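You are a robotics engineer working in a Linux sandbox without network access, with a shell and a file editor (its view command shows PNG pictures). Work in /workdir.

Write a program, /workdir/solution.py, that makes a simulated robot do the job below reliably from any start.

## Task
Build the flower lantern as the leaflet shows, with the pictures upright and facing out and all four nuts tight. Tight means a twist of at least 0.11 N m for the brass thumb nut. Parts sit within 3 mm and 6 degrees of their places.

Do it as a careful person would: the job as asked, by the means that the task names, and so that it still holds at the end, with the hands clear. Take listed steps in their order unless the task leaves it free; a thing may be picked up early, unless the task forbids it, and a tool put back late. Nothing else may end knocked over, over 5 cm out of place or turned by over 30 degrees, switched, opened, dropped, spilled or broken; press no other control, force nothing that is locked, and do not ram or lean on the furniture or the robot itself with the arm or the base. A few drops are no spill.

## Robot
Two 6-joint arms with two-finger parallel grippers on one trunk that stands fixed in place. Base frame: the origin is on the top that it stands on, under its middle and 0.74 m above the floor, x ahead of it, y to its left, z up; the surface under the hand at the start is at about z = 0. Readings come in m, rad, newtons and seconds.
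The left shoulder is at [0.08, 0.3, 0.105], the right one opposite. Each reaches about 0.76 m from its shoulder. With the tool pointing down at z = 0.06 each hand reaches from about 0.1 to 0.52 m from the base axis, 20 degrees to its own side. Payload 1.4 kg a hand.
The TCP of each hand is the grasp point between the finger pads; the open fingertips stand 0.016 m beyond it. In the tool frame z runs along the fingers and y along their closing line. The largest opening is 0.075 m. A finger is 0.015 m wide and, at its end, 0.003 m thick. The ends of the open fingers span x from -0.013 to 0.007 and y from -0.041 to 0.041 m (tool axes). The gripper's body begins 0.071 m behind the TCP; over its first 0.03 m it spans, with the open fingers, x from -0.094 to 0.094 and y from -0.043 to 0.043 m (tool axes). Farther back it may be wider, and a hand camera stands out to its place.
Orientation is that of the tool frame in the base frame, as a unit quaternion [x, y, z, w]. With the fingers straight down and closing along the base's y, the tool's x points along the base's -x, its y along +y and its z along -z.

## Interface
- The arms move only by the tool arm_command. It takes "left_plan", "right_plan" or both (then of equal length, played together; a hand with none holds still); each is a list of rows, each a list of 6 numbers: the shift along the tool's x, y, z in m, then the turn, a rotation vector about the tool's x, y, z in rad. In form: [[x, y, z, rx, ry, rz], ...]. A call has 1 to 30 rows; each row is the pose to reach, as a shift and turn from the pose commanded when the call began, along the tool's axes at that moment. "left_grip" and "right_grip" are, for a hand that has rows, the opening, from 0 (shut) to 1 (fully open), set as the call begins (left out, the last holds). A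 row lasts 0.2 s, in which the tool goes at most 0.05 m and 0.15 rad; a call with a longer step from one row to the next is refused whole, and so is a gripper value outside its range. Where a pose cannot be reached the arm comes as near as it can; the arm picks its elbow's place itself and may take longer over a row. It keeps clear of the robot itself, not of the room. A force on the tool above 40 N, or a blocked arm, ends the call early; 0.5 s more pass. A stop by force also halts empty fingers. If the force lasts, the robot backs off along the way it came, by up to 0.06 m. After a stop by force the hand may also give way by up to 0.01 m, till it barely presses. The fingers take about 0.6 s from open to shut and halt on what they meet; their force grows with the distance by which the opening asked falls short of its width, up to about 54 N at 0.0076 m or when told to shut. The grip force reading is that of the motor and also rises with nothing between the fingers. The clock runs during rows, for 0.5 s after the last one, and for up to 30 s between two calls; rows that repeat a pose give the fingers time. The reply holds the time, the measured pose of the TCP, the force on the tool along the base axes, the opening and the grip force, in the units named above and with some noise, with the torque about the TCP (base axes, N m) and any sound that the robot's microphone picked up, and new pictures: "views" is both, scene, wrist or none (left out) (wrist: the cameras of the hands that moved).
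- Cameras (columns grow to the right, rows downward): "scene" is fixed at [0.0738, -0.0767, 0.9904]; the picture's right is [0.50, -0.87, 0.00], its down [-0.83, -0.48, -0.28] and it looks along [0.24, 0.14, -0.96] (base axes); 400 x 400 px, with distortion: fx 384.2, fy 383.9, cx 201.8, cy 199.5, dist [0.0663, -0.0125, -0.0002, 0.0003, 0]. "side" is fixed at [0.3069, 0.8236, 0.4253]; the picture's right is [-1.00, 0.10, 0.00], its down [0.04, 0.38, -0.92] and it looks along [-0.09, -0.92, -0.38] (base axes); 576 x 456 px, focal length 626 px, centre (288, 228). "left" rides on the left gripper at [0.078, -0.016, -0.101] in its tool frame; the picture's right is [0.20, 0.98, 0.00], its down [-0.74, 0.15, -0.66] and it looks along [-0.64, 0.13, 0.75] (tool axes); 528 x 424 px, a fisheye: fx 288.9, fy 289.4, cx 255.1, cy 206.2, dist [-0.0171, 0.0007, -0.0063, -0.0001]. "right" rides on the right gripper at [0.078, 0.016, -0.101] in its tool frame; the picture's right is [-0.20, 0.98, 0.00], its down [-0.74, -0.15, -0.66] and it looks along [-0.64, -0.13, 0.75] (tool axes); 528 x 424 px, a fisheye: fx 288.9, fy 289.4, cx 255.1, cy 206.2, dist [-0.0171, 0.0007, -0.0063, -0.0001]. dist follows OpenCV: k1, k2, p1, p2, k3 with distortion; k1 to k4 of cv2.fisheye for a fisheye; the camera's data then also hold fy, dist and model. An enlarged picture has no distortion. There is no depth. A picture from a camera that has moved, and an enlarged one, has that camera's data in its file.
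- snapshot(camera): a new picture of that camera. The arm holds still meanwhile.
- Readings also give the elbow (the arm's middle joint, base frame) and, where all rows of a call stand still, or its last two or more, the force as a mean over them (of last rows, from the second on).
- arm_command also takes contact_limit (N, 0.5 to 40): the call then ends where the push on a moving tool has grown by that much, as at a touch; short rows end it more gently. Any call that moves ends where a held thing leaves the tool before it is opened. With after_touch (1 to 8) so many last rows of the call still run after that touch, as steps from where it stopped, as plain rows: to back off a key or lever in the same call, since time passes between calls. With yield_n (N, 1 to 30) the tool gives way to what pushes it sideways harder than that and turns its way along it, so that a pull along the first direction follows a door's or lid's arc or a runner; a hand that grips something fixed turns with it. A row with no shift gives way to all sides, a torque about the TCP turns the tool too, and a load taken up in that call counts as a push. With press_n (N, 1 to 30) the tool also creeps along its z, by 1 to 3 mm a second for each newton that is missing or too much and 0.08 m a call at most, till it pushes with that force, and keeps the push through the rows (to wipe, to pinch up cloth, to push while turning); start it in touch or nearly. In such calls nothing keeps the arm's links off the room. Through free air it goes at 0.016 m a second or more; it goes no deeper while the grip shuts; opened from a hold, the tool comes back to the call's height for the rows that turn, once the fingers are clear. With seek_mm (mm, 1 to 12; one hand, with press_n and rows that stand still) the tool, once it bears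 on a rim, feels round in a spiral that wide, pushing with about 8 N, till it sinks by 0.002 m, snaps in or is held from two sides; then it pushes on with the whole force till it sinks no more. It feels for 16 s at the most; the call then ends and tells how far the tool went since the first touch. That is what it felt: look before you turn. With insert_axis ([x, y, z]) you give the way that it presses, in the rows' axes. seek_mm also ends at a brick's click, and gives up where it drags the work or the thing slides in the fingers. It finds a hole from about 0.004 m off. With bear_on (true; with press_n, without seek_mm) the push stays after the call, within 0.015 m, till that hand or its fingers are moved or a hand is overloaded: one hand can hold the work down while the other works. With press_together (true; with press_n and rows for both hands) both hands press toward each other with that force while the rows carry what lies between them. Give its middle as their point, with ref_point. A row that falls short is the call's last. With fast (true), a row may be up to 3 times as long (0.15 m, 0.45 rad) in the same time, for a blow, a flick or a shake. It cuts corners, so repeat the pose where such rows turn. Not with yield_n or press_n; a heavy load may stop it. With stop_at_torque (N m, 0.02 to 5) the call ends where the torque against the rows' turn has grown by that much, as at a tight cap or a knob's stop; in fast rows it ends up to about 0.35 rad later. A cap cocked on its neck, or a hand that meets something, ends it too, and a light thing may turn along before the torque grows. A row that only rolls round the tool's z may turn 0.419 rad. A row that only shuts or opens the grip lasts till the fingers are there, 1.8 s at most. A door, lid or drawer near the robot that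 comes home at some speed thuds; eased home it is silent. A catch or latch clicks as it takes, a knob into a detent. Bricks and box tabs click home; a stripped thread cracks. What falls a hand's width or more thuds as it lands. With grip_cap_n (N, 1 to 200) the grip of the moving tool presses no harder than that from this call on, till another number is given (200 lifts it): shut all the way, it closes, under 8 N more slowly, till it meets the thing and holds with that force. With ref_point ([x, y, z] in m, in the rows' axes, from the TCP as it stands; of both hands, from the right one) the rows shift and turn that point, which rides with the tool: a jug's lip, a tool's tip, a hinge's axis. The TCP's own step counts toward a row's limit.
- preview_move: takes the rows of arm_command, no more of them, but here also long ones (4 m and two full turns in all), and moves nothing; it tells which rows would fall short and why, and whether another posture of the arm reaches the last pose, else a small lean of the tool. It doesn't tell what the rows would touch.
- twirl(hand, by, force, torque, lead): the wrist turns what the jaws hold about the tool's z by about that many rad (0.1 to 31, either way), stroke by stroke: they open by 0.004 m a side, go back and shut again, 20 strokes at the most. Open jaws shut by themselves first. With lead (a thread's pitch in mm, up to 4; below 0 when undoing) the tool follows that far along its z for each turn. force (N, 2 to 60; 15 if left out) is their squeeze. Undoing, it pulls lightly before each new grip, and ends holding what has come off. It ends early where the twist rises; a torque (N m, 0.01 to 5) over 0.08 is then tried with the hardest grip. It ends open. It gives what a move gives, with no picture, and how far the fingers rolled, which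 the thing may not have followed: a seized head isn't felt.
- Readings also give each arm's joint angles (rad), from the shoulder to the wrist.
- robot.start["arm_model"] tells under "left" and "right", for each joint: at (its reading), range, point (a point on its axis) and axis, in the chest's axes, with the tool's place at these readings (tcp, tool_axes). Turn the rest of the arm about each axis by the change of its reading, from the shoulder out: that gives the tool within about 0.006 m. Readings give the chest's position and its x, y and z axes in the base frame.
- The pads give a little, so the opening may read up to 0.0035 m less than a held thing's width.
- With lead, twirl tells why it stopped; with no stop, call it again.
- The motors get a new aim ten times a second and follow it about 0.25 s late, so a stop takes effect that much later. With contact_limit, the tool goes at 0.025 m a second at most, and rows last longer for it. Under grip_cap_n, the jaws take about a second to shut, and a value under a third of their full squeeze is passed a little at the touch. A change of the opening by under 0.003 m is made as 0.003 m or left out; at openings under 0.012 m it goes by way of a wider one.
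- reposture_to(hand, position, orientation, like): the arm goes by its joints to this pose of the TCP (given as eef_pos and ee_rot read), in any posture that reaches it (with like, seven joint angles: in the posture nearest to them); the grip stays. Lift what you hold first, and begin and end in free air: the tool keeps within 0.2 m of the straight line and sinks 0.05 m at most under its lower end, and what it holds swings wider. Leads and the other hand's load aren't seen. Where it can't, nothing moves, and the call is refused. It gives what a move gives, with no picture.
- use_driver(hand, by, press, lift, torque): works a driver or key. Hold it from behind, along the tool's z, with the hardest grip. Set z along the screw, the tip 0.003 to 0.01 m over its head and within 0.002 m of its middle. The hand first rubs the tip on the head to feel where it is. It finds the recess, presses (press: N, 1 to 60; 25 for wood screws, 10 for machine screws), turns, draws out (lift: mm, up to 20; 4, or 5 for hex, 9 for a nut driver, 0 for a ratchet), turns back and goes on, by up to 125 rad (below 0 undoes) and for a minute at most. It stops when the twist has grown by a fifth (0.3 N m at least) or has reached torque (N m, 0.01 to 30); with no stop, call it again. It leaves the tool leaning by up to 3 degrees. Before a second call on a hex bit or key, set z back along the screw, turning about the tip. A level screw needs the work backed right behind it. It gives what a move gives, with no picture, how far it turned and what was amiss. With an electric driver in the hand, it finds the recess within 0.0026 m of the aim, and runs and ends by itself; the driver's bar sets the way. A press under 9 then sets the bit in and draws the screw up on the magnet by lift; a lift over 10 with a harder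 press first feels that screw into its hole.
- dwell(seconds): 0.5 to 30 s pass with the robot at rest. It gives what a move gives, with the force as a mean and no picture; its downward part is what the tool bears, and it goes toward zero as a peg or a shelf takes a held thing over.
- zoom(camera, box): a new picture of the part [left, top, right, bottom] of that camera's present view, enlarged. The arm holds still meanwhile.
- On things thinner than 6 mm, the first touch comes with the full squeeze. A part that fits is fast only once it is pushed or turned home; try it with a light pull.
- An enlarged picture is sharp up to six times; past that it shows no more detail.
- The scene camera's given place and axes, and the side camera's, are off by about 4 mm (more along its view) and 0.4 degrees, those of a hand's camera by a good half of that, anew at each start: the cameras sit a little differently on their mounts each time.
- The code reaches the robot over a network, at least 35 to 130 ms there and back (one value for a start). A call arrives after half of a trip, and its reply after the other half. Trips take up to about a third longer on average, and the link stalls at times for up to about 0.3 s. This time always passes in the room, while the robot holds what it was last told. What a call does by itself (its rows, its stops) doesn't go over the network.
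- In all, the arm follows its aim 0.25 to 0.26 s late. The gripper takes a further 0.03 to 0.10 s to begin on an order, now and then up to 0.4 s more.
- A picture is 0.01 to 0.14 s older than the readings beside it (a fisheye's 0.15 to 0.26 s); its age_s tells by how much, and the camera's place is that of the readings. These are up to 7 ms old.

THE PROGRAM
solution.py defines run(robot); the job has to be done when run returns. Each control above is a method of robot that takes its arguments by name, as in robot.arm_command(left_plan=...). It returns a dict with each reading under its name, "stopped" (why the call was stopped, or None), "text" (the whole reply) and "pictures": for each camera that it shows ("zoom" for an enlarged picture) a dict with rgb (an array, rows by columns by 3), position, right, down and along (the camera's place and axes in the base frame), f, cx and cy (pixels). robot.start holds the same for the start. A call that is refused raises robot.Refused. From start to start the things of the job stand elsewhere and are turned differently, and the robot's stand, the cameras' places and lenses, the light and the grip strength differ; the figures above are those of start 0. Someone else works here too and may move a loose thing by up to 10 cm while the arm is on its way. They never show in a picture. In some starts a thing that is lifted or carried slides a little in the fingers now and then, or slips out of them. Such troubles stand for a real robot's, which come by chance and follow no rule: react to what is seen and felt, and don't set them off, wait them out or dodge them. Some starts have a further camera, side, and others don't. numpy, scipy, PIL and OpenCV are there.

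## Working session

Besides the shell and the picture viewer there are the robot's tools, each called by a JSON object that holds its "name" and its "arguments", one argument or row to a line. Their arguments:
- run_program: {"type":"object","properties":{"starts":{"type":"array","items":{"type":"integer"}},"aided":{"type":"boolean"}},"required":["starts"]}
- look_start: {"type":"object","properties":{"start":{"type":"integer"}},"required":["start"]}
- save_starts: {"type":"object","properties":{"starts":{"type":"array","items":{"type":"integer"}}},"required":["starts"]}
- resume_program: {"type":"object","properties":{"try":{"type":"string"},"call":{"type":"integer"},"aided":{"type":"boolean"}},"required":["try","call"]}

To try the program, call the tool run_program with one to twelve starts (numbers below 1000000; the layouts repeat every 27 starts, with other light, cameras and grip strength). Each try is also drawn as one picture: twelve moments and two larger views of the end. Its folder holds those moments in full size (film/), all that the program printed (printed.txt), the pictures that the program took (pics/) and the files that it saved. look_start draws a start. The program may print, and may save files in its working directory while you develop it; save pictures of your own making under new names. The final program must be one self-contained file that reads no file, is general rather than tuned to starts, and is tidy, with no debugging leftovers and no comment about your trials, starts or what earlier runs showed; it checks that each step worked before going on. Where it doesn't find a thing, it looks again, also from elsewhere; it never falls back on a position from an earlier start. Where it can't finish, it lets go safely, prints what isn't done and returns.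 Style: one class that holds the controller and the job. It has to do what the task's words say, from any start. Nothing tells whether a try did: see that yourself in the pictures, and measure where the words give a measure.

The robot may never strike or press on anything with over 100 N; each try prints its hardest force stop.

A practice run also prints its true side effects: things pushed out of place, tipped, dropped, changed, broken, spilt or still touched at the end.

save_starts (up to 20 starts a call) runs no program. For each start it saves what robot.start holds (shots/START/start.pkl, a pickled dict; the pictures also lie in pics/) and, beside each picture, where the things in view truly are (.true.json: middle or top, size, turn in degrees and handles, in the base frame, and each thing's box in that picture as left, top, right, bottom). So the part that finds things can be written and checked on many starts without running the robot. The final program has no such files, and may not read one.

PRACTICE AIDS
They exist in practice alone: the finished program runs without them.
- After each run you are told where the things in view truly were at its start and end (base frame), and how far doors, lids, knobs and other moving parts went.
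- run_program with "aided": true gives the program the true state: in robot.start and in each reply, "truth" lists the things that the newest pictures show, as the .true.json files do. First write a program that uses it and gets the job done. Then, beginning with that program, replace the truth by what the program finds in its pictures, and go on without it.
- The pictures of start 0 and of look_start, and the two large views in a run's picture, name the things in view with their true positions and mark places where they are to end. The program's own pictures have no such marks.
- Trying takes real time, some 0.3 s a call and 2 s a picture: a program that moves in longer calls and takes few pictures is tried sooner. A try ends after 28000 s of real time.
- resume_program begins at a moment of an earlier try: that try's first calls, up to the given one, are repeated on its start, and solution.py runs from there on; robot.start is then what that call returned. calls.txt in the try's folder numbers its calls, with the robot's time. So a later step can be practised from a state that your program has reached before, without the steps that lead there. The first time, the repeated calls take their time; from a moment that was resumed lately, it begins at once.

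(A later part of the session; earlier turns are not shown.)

{"name": "run_program", "arguments": {
  "starts": [165,166,167,169,171,173,174,178],
  "aided": true
}}

```text
start 165: the program ran to its end; ended at 1010 s after 767 calls; force stops 0; side effects: none; picture: runs/035_start165/film.png
truly, at the start (base frame, m): lantern base middle [0.315, 0.1, 0.077], turned -90.0 degrees; battery candle middle [0.344, -0.179, 0.04], turned -77.0 degrees; grooved corner post middle [0.219, 0.225, 0.06], turned -90.0 degrees; grooved corner post middle [0.283, 0.225, 0.06], turned -90.0 degrees; grooved corner post middle [0.347, 0.225, 0.06], turned -90.0 degrees; grooved corner post middle [0.411, 0.225, 0.06], turned -90.0 degrees; flower panel middle [0.222, 0.325, 0.056], turned -90.0 degrees; flower panel middle [0.286, 0.325, 0.056], turned -90.0 degrees; flower panel middle [0.35, 0.325, 0.056], turned -90.0 degrees; flower panel middle [0.414, 0.325, 0.056], turned -90.0 degrees; lantern top frame middle [0.375, -0.06, 0.022], turned -90.0 degrees; lantern roof middle [0.099, -0.082, 0.021], turned -75.0 degrees; brass thumb nut middle [0.422, 0.052, 0.016], turned -63.0 degrees; brass thumb nut middle [0.24, -0.116, 0.016], turned 104.0 degrees; brass thumb nut middle [0.229, 0.04, 0.016], turned 89.0 degrees; brass thumb nut middle [0.224, -0.065, 0.016], turned -143.0 degrees
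truly, at the end (base frame, m): lantern base middle [0.321, 0.128, 0.077], turned -31.0 degrees; battery candle middle [0.32, 0.128, 0.056], turned -4.0 degrees; grooved corner post middle [0.306, 0.189, 0.076], turned -32.0 degrees; grooved corner post middle [0.258, 0.113, 0.076], turned -31.0 degrees; grooved corner post middle [0.336, 0.066, 0.076], turned -121.0 degrees; grooved corner post middle [0.383, 0.142, 0.076], turned -31.0 degrees; flower panel middle [0.283, 0.151, 0.079], turned -122.0 degrees; flower panel middle [0.36, 0.104, 0.079], turned 59.0 degrees; flower panel middle [0.297, 0.09, 0.079], turned -30.0 degrees; flower panel middle [0.344, 0.165, 0.079], turned 149.0 degrees; lantern top frame middle [0.32, 0.128, 0.131], turned -121.0 degrees; lantern roof middle [0.321, 0.128, 0.148], turned -31.0 degrees; brass thumb nut middle [0.383, 0.143, 0.142], turned -166.0 degrees; brass thumb nut middle [0.336, 0.066, 0.142], turned 67.0 degrees; brass thumb nut middle [0.259, 0.113, 0.142], turned 95.0 degrees; brass thumb nut middle [0.306, 0.19, 0.142], turned -135.0 degrees
The lantern is built.
1010 s

start 166: the program ran to its end; ended at 1137 s after 808 calls; force stops 0; side effects: none; picture: runs/035_start166/film.png
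truly, at the start (base frame, m): lantern base middle [0.265, 0.133, 0.077], turned -80.0 degrees; battery candle middle [0.406, -0.164, 0.04], turned -90.0 degrees; grooved corner post middle [0.237, 0.232, 0.06], turned -90.0 degrees; grooved corner post middle [0.301, 0.233, 0.06], turned -90.0 degrees; grooved corner post middle [0.365, 0.233, 0.06], turned -90.0 degrees; grooved corner post middle [0.429, 0.233, 0.06], turned -90.0 degrees; flower panel middle [0.239, 0.332, 0.056], turned -90.0 degrees; flower panel middle [0.303, 0.333, 0.056], turned -90.0 degrees; flower panel middle [0.367, 0.333, 0.056], turned -90.0 degrees; flower panel middle [0.431, 0.333, 0.056], turned -90.0 degrees; lantern top frame middle [0.395, -0.052, 0.022], turned -90.0 degrees; lantern roof middle [0.231, -0.107, 0.03], turned 65.0 degrees; brass thumb nut middle [0.389, 0.037, 0.016], turned 118.0 degrees; brass thumb nut middle [0.437, 0.147, 0.016], turned 30.0 degrees; brass thumb nut middle [0.231, -0.003, 0.016], turned 90.0 degrees; brass thumb nut middle [0.155, -0.104, 0.007], turned -81.0 degrees
truly, at the end (base frame, m): lantern base middle [0.274, 0.137, 0.077], turned 40.0 degrees; battery candle middle [0.274, 0.138, 0.056], turned 70.0 degrees; grooved corner post middle [0.338, 0.132, 0.076], turned 40.0 degrees; grooved corner post middle [0.211, 0.144, 0.076], turned 40.0 degrees; grooved corner post middle [0.281, 0.201, 0.076], turned -50.0 degrees; grooved corner post middle [0.268, 0.073, 0.076], turned -50.0 degrees; flower panel middle [0.24, 0.109, 0.079], turned -51.0 degrees; flower panel middle [0.302, 0.103, 0.079], turned 40.0 degrees; flower panel middle [0.246, 0.172, 0.079], turned -141.0 degrees; flower panel middle [0.309, 0.166, 0.079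], turned 130.0 degrees; lantern top frame middle [0.274, 0.137, 0.131], turned -50.0 degrees; lantern roof middle [0.275, 0.138, 0.148], turned 130.0 degrees; brass thumb nut middle [0.269, 0.074, 0.142], turned 40.0 degrees; brass thumb nut middle [0.338, 0.132, 0.142], turned 13.0 degrees; brass thumb nut middle [0.28, 0.201, 0.142], turned 66.0 degrees; brass thumb nut middle [0.211, 0.143, 0.142], turned -93.0 degrees
The lantern is built.
1137 s

start 167: the program ran to its end; ended at 402 s after 370 calls; force stops 0; side effects: none; picture: runs/035_start167/film.png
truly, at the start (base frame, m): lantern base middle [0.315, 0.1, 0.077], turned -90.0 degrees; battery candle middle [0.422, 0.119, 0.04], turned -173.0 degrees; grooved corner post middle [0.219, 0.225, 0.06], turned -90.0 degrees; grooved corner post middle [0.283, 0.225, 0.06], turned -90.0 degrees; grooved corner post middle [0.347, 0.225, 0.06], turned -90.0 degrees; grooved corner post middle [0.411, 0.225, 0.06], turned -90.0 degrees; flower panel middle [0.222, 0.325, 0.056], turned -90.0 degrees; flower panel middle [0.286, 0.325, 0.056], turned -90.0 degrees; flower panel middle [0.35, 0.325, 0.056], turned -90.0 degrees; flower panel middle [0.414, 0.325, 0.056], turned -90.0 degrees; lantern top frame middle [0.376, -0.049, 0.022], turned -93.0 degrees; lantern roof middle [0.238, -0.098, 0.03], turned 107.0 degrees; brass thumb nut middle [0.263, -0.01, 0.016], turned 90.0 degrees; brass thumb nut middle [0.325, -0.182, 0.016], turned -29.0 degrees; brass thumb nut middle [0.216, 0.039, 0.016], turned -109.0 degrees; brass thumb nut middle [0.07, -0.114, 0.007], turned 128.0 degrees
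truly, at the end (base frame, m): lantern base middle [0.315, 0.1, 0.077], turned -90.0 degrees; battery candle middle [0.316, 0.099, 0.056], turned -173.0 degrees; grooved corner post middle [0.36, 0.144, 0.076], turned -90.0 degrees; grooved corner post middle [0.27, 0.054, 0.076], turned 179.0 degrees; grooved corner post middle [0.27, 0.144, 0.076], turned -92.0 degrees; grooved corner post middle [0.361, 0.054, 0.076], turned -90.0 degrees; flower panel middle [0.315, 0.144, 0.079], turned -180.0 degrees; flower panel middle [0.269, 0.1, 0.079], turned -90.0 degrees; flower panel middle [0.315, 0.054, 0.079], turned 0.0 degrees; flower panel middle [0.36, 0.099, 0.079], turned 91.0 degrees; lantern top frame middle [0.315, 0.101, 0.131], turned 0.0 degrees; lantern roof middle [0.238, -0.098, 0.03], turned 107.0 degrees; brass thumb nut middle [0.263, -0.01, 0.016], turned 90.0 degrees; brass thumb nut middle [0.325, -0.182, 0.016], turned -29.0 degrees; brass thumb nut middle [0.216, 0.039, 0.016], turned -109.0 degrees; brass thumb nut middle [0.07, -0.114, 0.007], turned 128.0 degrees
Trying again: the left hand was stopped on its way
Trying again: the left hand was stopped on its way
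Trying again: the left hand was stopped on its way
Trying again: the left hand was stopped on its way
Trying again: the left hand was stopped on its way
Trying again: the left hand was stopped on its way
Trying again: the left hand was stopped on its way
Trying again: the left hand was stopped on its way
Trying again: the left hand was stopped on its way
Trying again: the left hand was stopped on its way
Trying again: the left hand was stopped on its way
Trying again: the left hand was stopped on its way
Giving up: the same step keeps failing
Not done: nut, roof
402 s

start 169: the program ran to its end; ended at 1029 s after 783 calls; force stops 0; side effects: none; picture: runs/035_start169/film.png
truly, at the start (base frame, m): lantern base middle [0.399, 0.126, 0.077], turned -6.0 degrees; battery candle middle [0.389, -0.174, 0.04], turned -89.0 degrees; grooved corner post middle [0.217, 0.221, 0.06], turned -89.0 degrees; grooved corner post middle [0.281, 0.222, 0.06], turned -89.0 degrees; grooved corner post middle [0.345, 0.223, 0.06], turned -89.0 degrees; grooved corner post middle [0.409, 0.223, 0.06], turned -89.0 degrees; flower panel middle [0.218, 0.321, 0.056], turned -89.0 degrees; flower panel middle [0.282, 0.322, 0.056], turned -89.0 degrees; flower panel middle [0.346, 0.323, 0.056], turned -89.0 degrees; flower panel middle [0.41, 0.323, 0.056], turned -89.0 degrees; lantern top frame middle [0.377, -0.062, 0.022], turned -89.0 degrees; lantern roof middle [0.204, -0.083, 0.03], turned 155.0 degrees; brass thumb nut middle [0.424, 0.03, 0.016], turned -69.0 degrees; brass thumb nut middle [0.304, -0.152, 0.016], turned 59.0 degrees; brass thumb nut middle [0.232, 0.05, 0.016], turned -138.0 degrees; brass thumb nut middle [0.078, -0.089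, 0.007], turned -50.0 degrees
truly, at the end (base frame, m): lantern base middle [0.335, 0.114, 0.077], turned 50.0 degrees; battery candle middle [0.335, 0.114, 0.056], turned 66.0 degrees; grooved corner post middle [0.271, 0.108, 0.076], turned -41.0 degrees; grooved corner post middle [0.329, 0.178, 0.076], turned -40.0 degrees; grooved corner post middle [0.341, 0.05, 0.076], turned -39.0 degrees; grooved corner post middle [0.398, 0.12, 0.076], turned 50.0 degrees; flower panel middle [0.301, 0.143, 0.079], turned -129.0 degrees; flower panel middle [0.37, 0.085, 0.079], turned 50.0 degrees; flower panel middle [0.364, 0.148, 0.079], turned 140.0 degrees; flower panel middle [0.306, 0.078, 0.079], turned -39.0 degrees; lantern top frame middle [0.335, 0.115, 0.131], turned -130.0 degrees; lantern roof middle [0.335, 0.114, 0.148], turned -129.0 degrees; brass thumb nut middle [0.34, 0.051, 0.142], turned -156.0 degrees; brass thumb nut middle [0.398, 0.12, 0.142], turned 29.0 degrees; brass thumb nut middle [0.271, 0.108, 0.142], turned -129.0 degrees; brass thumb nut middle [0.329, 0.177, 0.142], turned -17.0 degrees
Trying again: the left hand was stopped on its way
Trying again: the nut is not where it was
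The lantern is built.
1029 s

start 171: the program ran to its end; ended at 822 s after 693 calls; force stops 0; side effects: none; picture: runs/035_start171/film.png
truly, at the start (base frame, m): lantern base middle [0.445, -0.256, 0.077], turned 175.0 degrees; battery candle middle [0.498, -0.501, 0.04], turned -176.0 degrees; grooved corner post middle [0.273, -0.119, 0.06], turned -90.0 degrees; grooved corner post middle [0.337, -0.119, 0.06], turned -90.0 degrees; grooved corner post middle [0.401, -0.119, 0.06], turned -90.0 degrees; grooved corner post middle [0.465, -0.119, 0.06], turned -90.0 degrees; flower panel middle [0.276, -0.019, 0.056], turned -90.0 degrees; flower panel middle [0.34, -0.019, 0.056], turned -90.0 degrees; flower panel middle [0.404, -0.019, 0.056], turned -90.0 degrees; flower panel middle [0.468, -0.019, 0.056], turned -90.0 degrees; lantern top frame middle [0.429, -0.404, 0.022], turned -90.0 degrees; lantern roof middle [0.274, -0.576, 0.026], turned -107.0 degrees; brass thumb nut middle [0.472, -0.175, 0.016], turned -97.0 degrees; brass thumb nut middle [0.34, -0.3, 0.016], turned -136.0 degrees; brass thumb nut middle [0.265, -0.354, 0.016], turned 90.0 degrees; brass thumb nut middle [0.239, -0.498, 0.016], turned 83.0 degrees
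truly, at the end (base frame, m): lantern base middle [0.396, -0.203, 0.084], turned -49.0 degrees; battery candle middle [0.394, -0.202, 0.063], turned 36.0 degrees; grooved corner post middle [0.46, -0.207, 0.078], turned 41.0 degrees; grooved corner post middle [0.392, -0.266, 0.078], turned 41.0 degrees; grooved corner post middle [0.401, -0.139, 0.089], turned 41.0 degrees; grooved corner post middle [0.333, -0.198, 0.089], turned 41.0 degrees; flower panel middle [0.363, -0.233, 0.086], turned -49.0 degrees; flower panel middle [0.427, -0.237, 0.08], turned 41.0 degrees; flower panel middle [0.431, -0.174, 0.086], turned 131.0 degrees; flower panel middle [0.47, -0.019, 0.056], turned -90.0 degrees; lantern top frame middle [0.429, -0.404, 0.022], turned -90.0 degrees; lantern roof middle [0.274, -0.577, 0.026], turned -106.0 degrees; brass thumb nut middle [0.467, -0.15, 0.016], turned -125.0 degrees; brass thumb nut middle [0.318, -0.311, 0.016], turned -91.0 degrees; brass thumb nut middle [0.265, -0.354, 0.016], turned 90.0 degrees; brass thumb nut middle [0.239, -0.498, 0.016], turned 83.0 degrees
Trying again: the lantern is not where it was
Trying again: the lantern's base is not found
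Trying again: the lantern's base is not found
Trying again: the lantern's base is not found
Trying again: the lantern's base is not found
Trying again: the lantern's base is not found
Trying again: the lantern's base is not found
Trying again: the lantern's base is not found
Trying again: the lantern's base is not found
Trying again: the lantern's base is not found
Trying again: the lantern's base is not found
Trying again: the lantern's base is not found
Giving up: the same step keeps failing
Not done: panel, frame, nut, roof
822 s

start 173: the program ran to its end; ended at 1570 s after 1177 calls; force stops 0; side effects: none; picture: runs/035_start173/film.png
truly, at the start (base frame, m): lantern base middle [0.367, -0.152, 0.077], turned -87.0 degrees; battery candle middle [0.362, -0.429, 0.04], turned -140.0 degrees; grooved corner post middle [0.265, -0.031, 0.06], turned -87.0 degrees; grooved corner post middle [0.329, -0.028, 0.06], turned -87.0 degrees; grooved corner post middle [0.393, -0.025, 0.06], turned -87.0 degrees; grooved corner post middle [0.457, -0.022, 0.06], turned -87.0 degrees; flower panel middle [0.263, 0.069, 0.056], turned -87.0 degrees; flower panel middle [0.327, 0.072, 0.056], turned -87.0 degrees; flower panel middle [0.391, 0.075, 0.056], turned -87.0 degrees; flower panel middle [0.455, 0.078, 0.056], turned -87.0 degrees; lantern top frame middle [0.434, -0.309, 0.022], turned -87.0 degrees; lantern roof middle [0.275, -0.433, 0.03], turned 61.0 degrees; brass thumb nut middle [0.481, -0.121, 0.016], turned -99.0 degrees; brass thumb nut middle [0.48, -0.192, 0.016], turned -117.0 degrees; brass thumb nut middle [0.266, -0.204, 0.016], turned 106.0 degrees; brass thumb nut middle [0.289, -0.354, 0.016], turned -34.0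 degrees
truly, at the end (base frame, m): lantern base middle [0.331, -0.136, 0.077], turned 135.0 degrees; battery candle middle [0.33, -0.136, 0.056], turned 144.0 degrees; grooved corner post middle [0.331, -0.072, 0.076], turned 45.0 degrees; grooved corner post middle [0.267, -0.136, 0.076], turned 134.0 degrees; grooved corner post middle [0.394, -0.136, 0.076], turned 135.0 degrees; grooved corner post middle [0.331, -0.2, 0.076], turned 135.0 degrees; flower panel middle [0.362, -0.168, 0.079], turned 46.0 degrees; flower panel middle [0.362, -0.104, 0.079], turned 135.0 degrees; flower panel middle [0.298, -0.104, 0.079], turned -135.0 degrees; flower panel middle [0.298, -0.169, 0.079], turned -45.0 degrees; lantern top frame middle [0.331, -0.136, 0.131], turned -45.0 degrees; lantern roof middle [0.332, -0.137, 0.148], turned 135.0 degrees; brass thumb nut middle [0.395, -0.136, 0.142], turned -85.0 degrees; brass thumb nut middle [0.331, -0.072, 0.142], turned 179.0 degrees; brass thumb nut middle [0.267, -0.136, 0.142], turned 170.0 degrees; brass thumb nut middle [0.331, -0.199, 0.142], turned 33.0 degrees
Trying again: the panel does not go into its place
Trying again: the lantern is not where it was
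Trying again: the lantern is not where it was
Trying again: the panel is not seen in its place
Trying again: a nut is not seen on its rod
The lantern is built.
1570 s

start 174: the program ran to its end; ended at 1040 s after 749 calls; force stops 0; side effects: none; picture: runs/035_start174/film.png
truly, at the start (base frame, m): lantern base middle [0.291, 0.112, 0.077], turned 89.0 degrees; battery candle middle [0.333, -0.168, 0.04], turned -64.0 degrees; grooved corner post middle [0.221, 0.237, 0.06], turned -90.0 degrees; grooved corner post middle [0.285, 0.238, 0.06], turned -90.0 degrees; grooved corner post middle [0.349, 0.238, 0.06], turned -90.0 degrees; grooved corner post middle [0.413, 0.238, 0.06], turned -90.0 degrees; flower panel middle [0.223, 0.337, 0.056], turned -90.0 degrees; flower panel middle [0.287, 0.338, 0.056], turned -90.0 degrees; flower panel middle [0.351, 0.338, 0.056], turned -90.0 degrees; flower panel middle [0.415, 0.338, 0.056], turned -90.0 degrees; lantern top frame middle [0.378, -0.047, 0.022], turned -90.0 degrees; lantern roof middle [0.212, -0.138, 0.03], turned -120.0 degrees; brass thumb nut middle [0.266, 0.003, 0.016], turned 90.0 degrees; brass thumb nut middle [0.439, 0.073, 0.016], turned -13.0 degrees; brass thumb nut middle [0.214, 0.002, 0.016], turned 90.0 degrees; brass thumb nut middle [0.135, -0.114, 0.007], turned 154.0 degrees
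truly, at the end (base frame, m): lantern base middle [0.287, 0.11, 0.077], turned 86.0 degrees; battery candle middle [0.286, 0.109, 0.056], turned -26.0 degrees; grooved corner post middle [0.335, 0.151, 0.076], turned -93.0 degrees; grooved corner post middle [0.239, 0.067, 0.076], turned 176.0 degrees; grooved corner post middle [0.329, 0.061, 0.076], turned -94.0 degrees; grooved corner post middle [0.245, 0.158, 0.076], turned -93.0 degrees; flower panel middle [0.29, 0.154, 0.079], turned 176.0 degrees; flower panel middle [0.242, 0.112, 0.079], turned -94.0 degrees; flower panel middle [0.284, 0.065, 0.079], turned -4.0 degrees; flower panel middle [0.332, 0.107, 0.079], turned 86.0 degrees; lantern top frame middle [0.286, 0.11, 0.131], turned -94.0 degrees; lantern roof middle [0.286, 0.109, 0.148], turned -94.0 degrees; brass thumb nut middle [0.245, 0.158, 0.142], turned 49.0 degrees; brass thumb nut middle [0.328, 0.062, 0.142], turned -28.0 degrees; brass thumb nut middle [0.239, 0.068, 0.142], turned 46.0 degrees; brass thumb nut middle [0.335, 0.152, 0.142], turned 169.0 degrees
Trying again: the candle is not in the fingers
The lantern is built.
1040 s

start 178: the program ran to its end; ended at 1010 s after 760 calls; force stops 0; side effects: none; picture: runs/035_start178/film.png
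truly, at the start (base frame, m): lantern base middle [0.372, -0.344, 0.077], turned -90.0 degrees; battery candle middle [0.346, -0.625, 0.04], turned 3.0 degrees; grooved corner post middle [0.274, -0.218, 0.06], turned -89.0 degrees; grooved corner post middle [0.338, -0.217, 0.06], turned -89.0 degrees; grooved corner post middle [0.402, -0.217, 0.06], turned -89.0 degrees; grooved corner post middle [0.466, -0.216, 0.06], turned -89.0 degrees; flower panel middle [0.275, -0.118, 0.056], turned -89.0 degrees; flower panel middle [0.339, -0.117, 0.056], turned -89.0 degrees; flower panel middle [0.403, -0.116, 0.056], turned -89.0 degrees; flower panel middle [0.467, -0.116, 0.056], turned -89.0 degrees; lantern top frame middle [0.433, -0.501, 0.022], turned -89.0 degrees; lantern roof middle [0.244, -0.669, 0.027], turned -21.0 degrees; brass thumb nut middle [0.349, -0.447, 0.016], turned -96.0 degrees; brass thumb nut middle [0.491, -0.409, 0.016], turned 111.0 degrees; brass thumb nut middle [0.276, -0.43, 0.016], turned -110.0 degrees; brass thumb nut middle [0.16, -0.568, 0.007], turned -137.0 degrees
truly, at the end (base frame, m): lantern base middle [0.372, -0.316, 0.077], turned 44.0 degrees; battery candle middle [0.371, -0.316, 0.056], turned 138.0 degrees; grooved corner post middle [0.37, -0.38, 0.076], turned 44.0 degrees; grooved corner post middle [0.308, -0.314, 0.076], turned 44.0 degrees; grooved corner post middle [0.435, -0.317, 0.076], turned 44.0 degrees; grooved corner post middle [0.372, -0.252, 0.076], turned 44.0 degrees; flower panel middle [0.339, -0.347, 0.079], turned -47.0 degrees; flower panel middle [0.403, -0.348, 0.079], turned 45.0 degrees; flower panel middle [0.34, -0.283, 0.079], turned -136.0 degrees; flower panel middle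 [0.403, -0.284, 0.079], turned 134.0 degrees; lantern top frame middle [0.373, -0.316, 0.131], turned -46.0 degrees; lantern roof middle [0.372, -0.316, 0.148], turned 44.0 degrees; brass thumb nut middle [0.371, -0.38, 0.142], turned -128.0 degrees; brass thumb nut middle [0.435, -0.317, 0.142], turned 142.0 degrees; brass thumb nut middle [0.373, -0.252, 0.142], turned -65.0 degrees; brass thumb nut middle [0.308, -0.315, 0.142], turned -104.0 degrees
The lantern is built.
1010 s
```

```bash
cd /workdir/runs; for s in 167 169; do echo == $s; grep "==\|TROUBLE\|TEXT\|STOPPED" 035_start$s/log.txt | grep -A8 "INSTALL frame" | cut -c1-230; done;  grep "==\|TROUBLE\|TEXT\|STOPPED" 035_start169/log.txt | tail -22 | cut -c1-230; grep "TEXT" 035_start167/log.txt | cut -c1-230 | head -8
```

```text
== 167
[295 336s 767r] == INSTALL frame left at [368.96 -49.12  18.  ] lean 10 cost 1.3
[318 360s 806r] == INSTALL nut left at [  63.33 -114.91    0.01] lean 10 cost 2.2
[319 365s 810r]    TEXT left hand out of reach, approached as far as the arm can: row 15 (row 15: the arm would meet the other arm; short by 0.035 m and 0.14 rad)
[320 365s 810r] TROUBLE the left hand was stopped on its way advance:1903 install:1595 take:1385 travel:707
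[321 366s 810r]    TEXT left hand out of reach, approached as far as the arm can: row 1 (row 1: the arm would meet the other arm; short by 0.006 m and 0.0 rad)
[322 367s 813r] == INSTALL nut left at [  63.33 -114.91    0.01] lean 10 cost 2.4
[323 369s 815r]    TEXT left hand out of reach, approached as far as the arm can: row 1 (row 1: the arm would meet the other arm; short by 0.005 m and 0.105 rad)
[324 369s 815r] TROUBLE the left hand was stopped on its way advance:1903 install:1595 take:1385 travel:707
[325 370s 815r]    TEXT left hand out of reach, approached as far as the arm can: row 1 (row 1: the arm would meet the other arm; short by 0.008 m and 0.0 rad)
== 169
[349 396s 965r] == INSTALL frame left at [378.57 -62.93  18.1 ] lean 10 cost 1.1
[377 421s 1013r] == INSTALL nut left at [ 79.88 -91.78  -0.03] lean 10 cost 2.1
[390 436s 1029r]    TEXT left hand out of reach, approached as far as the arm can: row 1 (row 1: the arm would meet the other arm; short by 0.022 m and 0.052 rad)
[391 437s 1030r] TROUBLE the left hand was stopped on its way advance:1903 install:1599 insert:1568 travel:707
[392 438s 1032r]    TEXT left hand out of reach, approached as far as the arm can: row 1 (row 1: the arm would meet the other arm; short by 0.007 m and 0.0 rad)
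[393 439s 1033r] == INSTALL nut left held cost 1.0
[456 551s 1357r] == INSTALL nut left at [ 233.86   48.51    9.  ] lean 10 cost 2.3
[459 556s 1365r] TROUBLE the nut is not where it was advance:1903 install:1595 take:1390
[467 567s 1381r] == INSTALL nut left at [225.81  -7.89   9.  ] lean 10 cost 2.4
[31 41s 97r] == INSTALL candle left at [ 391.06 -175.05    9.05] lean 30 cost 1.7
[80 100s 200r] == INSTALL post left at [ 217.9   219.54    9.04] lean 20 cost 1.4
[108 130s 277r] == INSTALL post left at [ 281.8   220.6     8.98] lean 25 cost 1.3
[138 161s 369r] == INSTALL post left at [ 345.71  221.81    9.04] lean 25 cost 1.4
[171 195s 474r] == INSTALL post left at [ 409.62  222.85    8.94] lean 30 cost 1.7
[201 228s 568r] == INSTALL panel left at [ 215.99  319.48    8.9 ] lean 20 cost 1.9
[229 261s 648r] == INSTALL panel left at [ 279.98  320.44    9.21] lean 25 cost 2.0
[261 299s 724r] == STEER panel left at [ 404.95  169.69   30.97] lean 15 cost 3.1 turn 60 [-61.18  -9.06]
[288 325s 807r] == INSTALL panel left at [ 343.69  321.58    9.28] lean 20 cost 1.3
[316 359s 884r] == INSTALL panel left at [ 407.52  322.77    9.09] lean 20 cost 1.3
[349 396s 965r] == INSTALL frame left at [378.57 -62.93  18.1 ] lean 10 cost 1.1
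[377 421s 1013r] == INSTALL nut left at [ 79.88 -91.78  -0.03] lean 10 cost 2.1
[390 436s 1029r]    TEXT left hand out of reach, approached as far as the arm can: row 1 (row 1: the arm would meet the other arm; short by 0.022 m and 0.052 rad)
[391 437s 1030r] TROUBLE the left hand was stopped on its way advance:1903 install:1599 insert:1568 travel:707
[392 438s 1032r]    TEXT left hand out of reach, approached as far as the arm can: row 1 (row 1: the arm would meet the other arm; short by 0.007 m and 0.0 rad)
[393 439s 1033r] == INSTALL nut left held cost 1.0
[456 551s 1357r] == INSTALL nut left at [ 233.86   48.51    9.  ] lean 10 cost 2.3
[459 556s 1365r] TROUBLE the nut is not where it was advance:1903 install:1595 take:1390
[467 567s 1381r] == INSTALL nut left at [225.81  -7.89   9.  ] lean 10 cost 2.4
[553 713s 1695r] == INSTALL nut left at [ 306.23 -152.91    8.99] lean 15 cost 2.4
[655 857s 2002r] == INSTALL nut left at [ 424.52   28.92    8.97] lean 10 cost 2.6
[759 1001s 2335r] == INSTALL roof left at [206.26 -85.19   8.86] lean 10 cost 0.8
[319 365s 810r]    TEXT left hand out of reach, approached as far as the arm can: row 15 (row 15: the arm would meet the other arm; short by 0.035 m and 0.14 rad)
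[321 366s 810r]    TEXT left hand out of reach, approached as far as the arm can: row 1 (row 1: the arm would meet the other arm; short by 0.006 m and 0.0 rad)
[323 369s 815r]    TEXT left hand out of reach, approached as far as the arm can: row 1 (row 1: the arm would meet the other arm; short by 0.005 m and 0.105 rad)
[325 370s 815r]    TEXT left hand out of reach, approached as far as the arm can: row 1 (row 1: the arm would meet the other arm; short by 0.008 m and 0.0 rad)
[327 373s 819r]    TEXT left hand out of reach, approached as far as the arm can: row 1 (row 1: the arm would meet the other arm; short by 0.005 m and 0.105 rad)
[329 373s 819r]    TEXT left hand out of reach, approached as far as the arm can: row 1 (row 1: the arm would meet the other arm; short by 0.007 m and 0.0 rad)
[331 376s 823r]    TEXT left hand out of reach, approached as far as the arm can: row 1 (row 1: the arm would meet the other arm; short by 0.005 m and 0.105 rad)
[333 377s 823r]    TEXT left hand out of reach, approached as far as the arm can: row 1 (row 1: the arm would meet the other arm; short by 0.007 m and 0.0 rad)
```

```bash
cd /workdir/runs && grep -v "   grid\|STATE" 035_start171/log.txt | grep -B22 -A6 -m1 "TROUBLE" | cut -c1-200; grep "== STEER\|STEERED" 035_start171/log.txt | cut -c1-200
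```

```text
[307 363s 879r]    fit panel held [ 0.  0.  0.]mm [ 0.  0.  0.]deg share 0.0 0
[307 363s 879r]    fit panel held [ 0.  0.  0.]mm [ 0.  0.  0.]deg share 0.0 0
[307 363s 879r]    fit panel held [ 0.  0.  0.]mm [ 0.  0.  0.]deg share 0.0 0
[307 363s 879r]    fit panel held [ 0.  0.  0.]mm [ 0.  0.  0.]deg share 0.0 0
[307 363s 879r]    fit panel held [ 0.  0.  0.]mm [ 0.  0.  0.]deg share 0.0 0
[307 363s 879r]    HELD [-0.01 -0.04 -0.16]mm [-0.    0.09 -0.01]deg T[ 2.9  0.  -0.2] tilt 0.1/0
[307 363s 879r]    fit post placed [-0.35  0.08  0.  ]mm [-0.   -0.02 -0.34]deg share 1.0 25
[307 363s 879r]    fit post placed [-0.08 -0.95 -0.03]mm [ 0.01 -0.05 -0.95]deg share 0.88 153
[307 363s 879r]    REL panel [ 0.69  0.83  0.49]mm [ 0.05  0.07  0.11]deg F [ 0.9 -0.3  4.7]
[311 367s 890r]    fit base loose [ 0.07  0.12 -0.05]mm [ 0.   -0.03  0.01]deg share 0.79 61
[311 367s 890r]    fit panel placed [ 0.02 -0.   -0.25]mm [-0.05  0.27  0.62]deg share 0.93 46
[311 367s 890r]    SEATED panel [ 0.02  0.   -0.25]mm [-0.11  0.26  0.62]deg
[311 367s 890r] == STEER panel right at [ 434.69 -228.6    31.03] lean 15 cost 1.7 turn -140 [-17.69  13.68]
[314 370s 894r]    fit base loose [-0.4  -0.56  0.01]mm [ 0.04 -0.01 -0.01]deg share 0.61 358
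[319 375s 905r]    fit panel placed [ 0.12 -0.02 -0.01]mm [ 0.    0.03  0.11]deg share 0.93 14
[319 375s 905r] TOOK panel opening 0.0024 [-0.06 -0.12  0.15]mm [-0.06  0.05 -0.1 ]deg
[319 375s 905r]    GRIPPED T[ 3.4 -0.3 -0.4] tilt 0.2/0
[333 395s 983r] STOPPED arm_command stopped in row 2 (right hand): the held thing left the tool; the commanded pose is now the measured one
[333 395s 983r]    TEXT stopped in row 2 (right hand): the held thing left the tool; the commanded pose is now the measured one
[338 398s 997r]    fit base loose [ 0.    4.74  0.05]mm [ 0.01  0.    2.7 ]deg share 0.19 246
[338 398s 997r]    fit base loose [ -4.28 -11.28  -0.02]mm [-0.02  0.04 -9.26]deg share 0.13 328
[338 398s 997r]    fit base loose [ -2.02 -14.71   0.01]mm [ 0.01 -0.02 -8.7 ]deg share 0.17 332
[338 398s 997r] TROUBLE the lantern is not where it was advance:1900 steer:1501 view_lantern:1330
[344 406s 1005r] explored right 1
[347 409s 1009r] explored right 2
[350 412s 1013r] explored right 3
[353 416s 1018r] explored right 4
[356 419s 1023r] explored right 5
[359 422s 1027r] explored right 6
[222 261s 616r] == STEER panel right at [ 452.13 -211.83   31.09] lean 5 cost 9.4 turn -100 [-56.74  40.07]
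[255 294s 724r]    STEERED [-1.02 -4.07  0.01]mm [ 0.02  0.02  3.54]deg
[311 367s 890r] == STEER panel right at [ 434.69 -228.6    31.03] lean 15 cost 1.7 turn -140 [-17.69  13.68]
```

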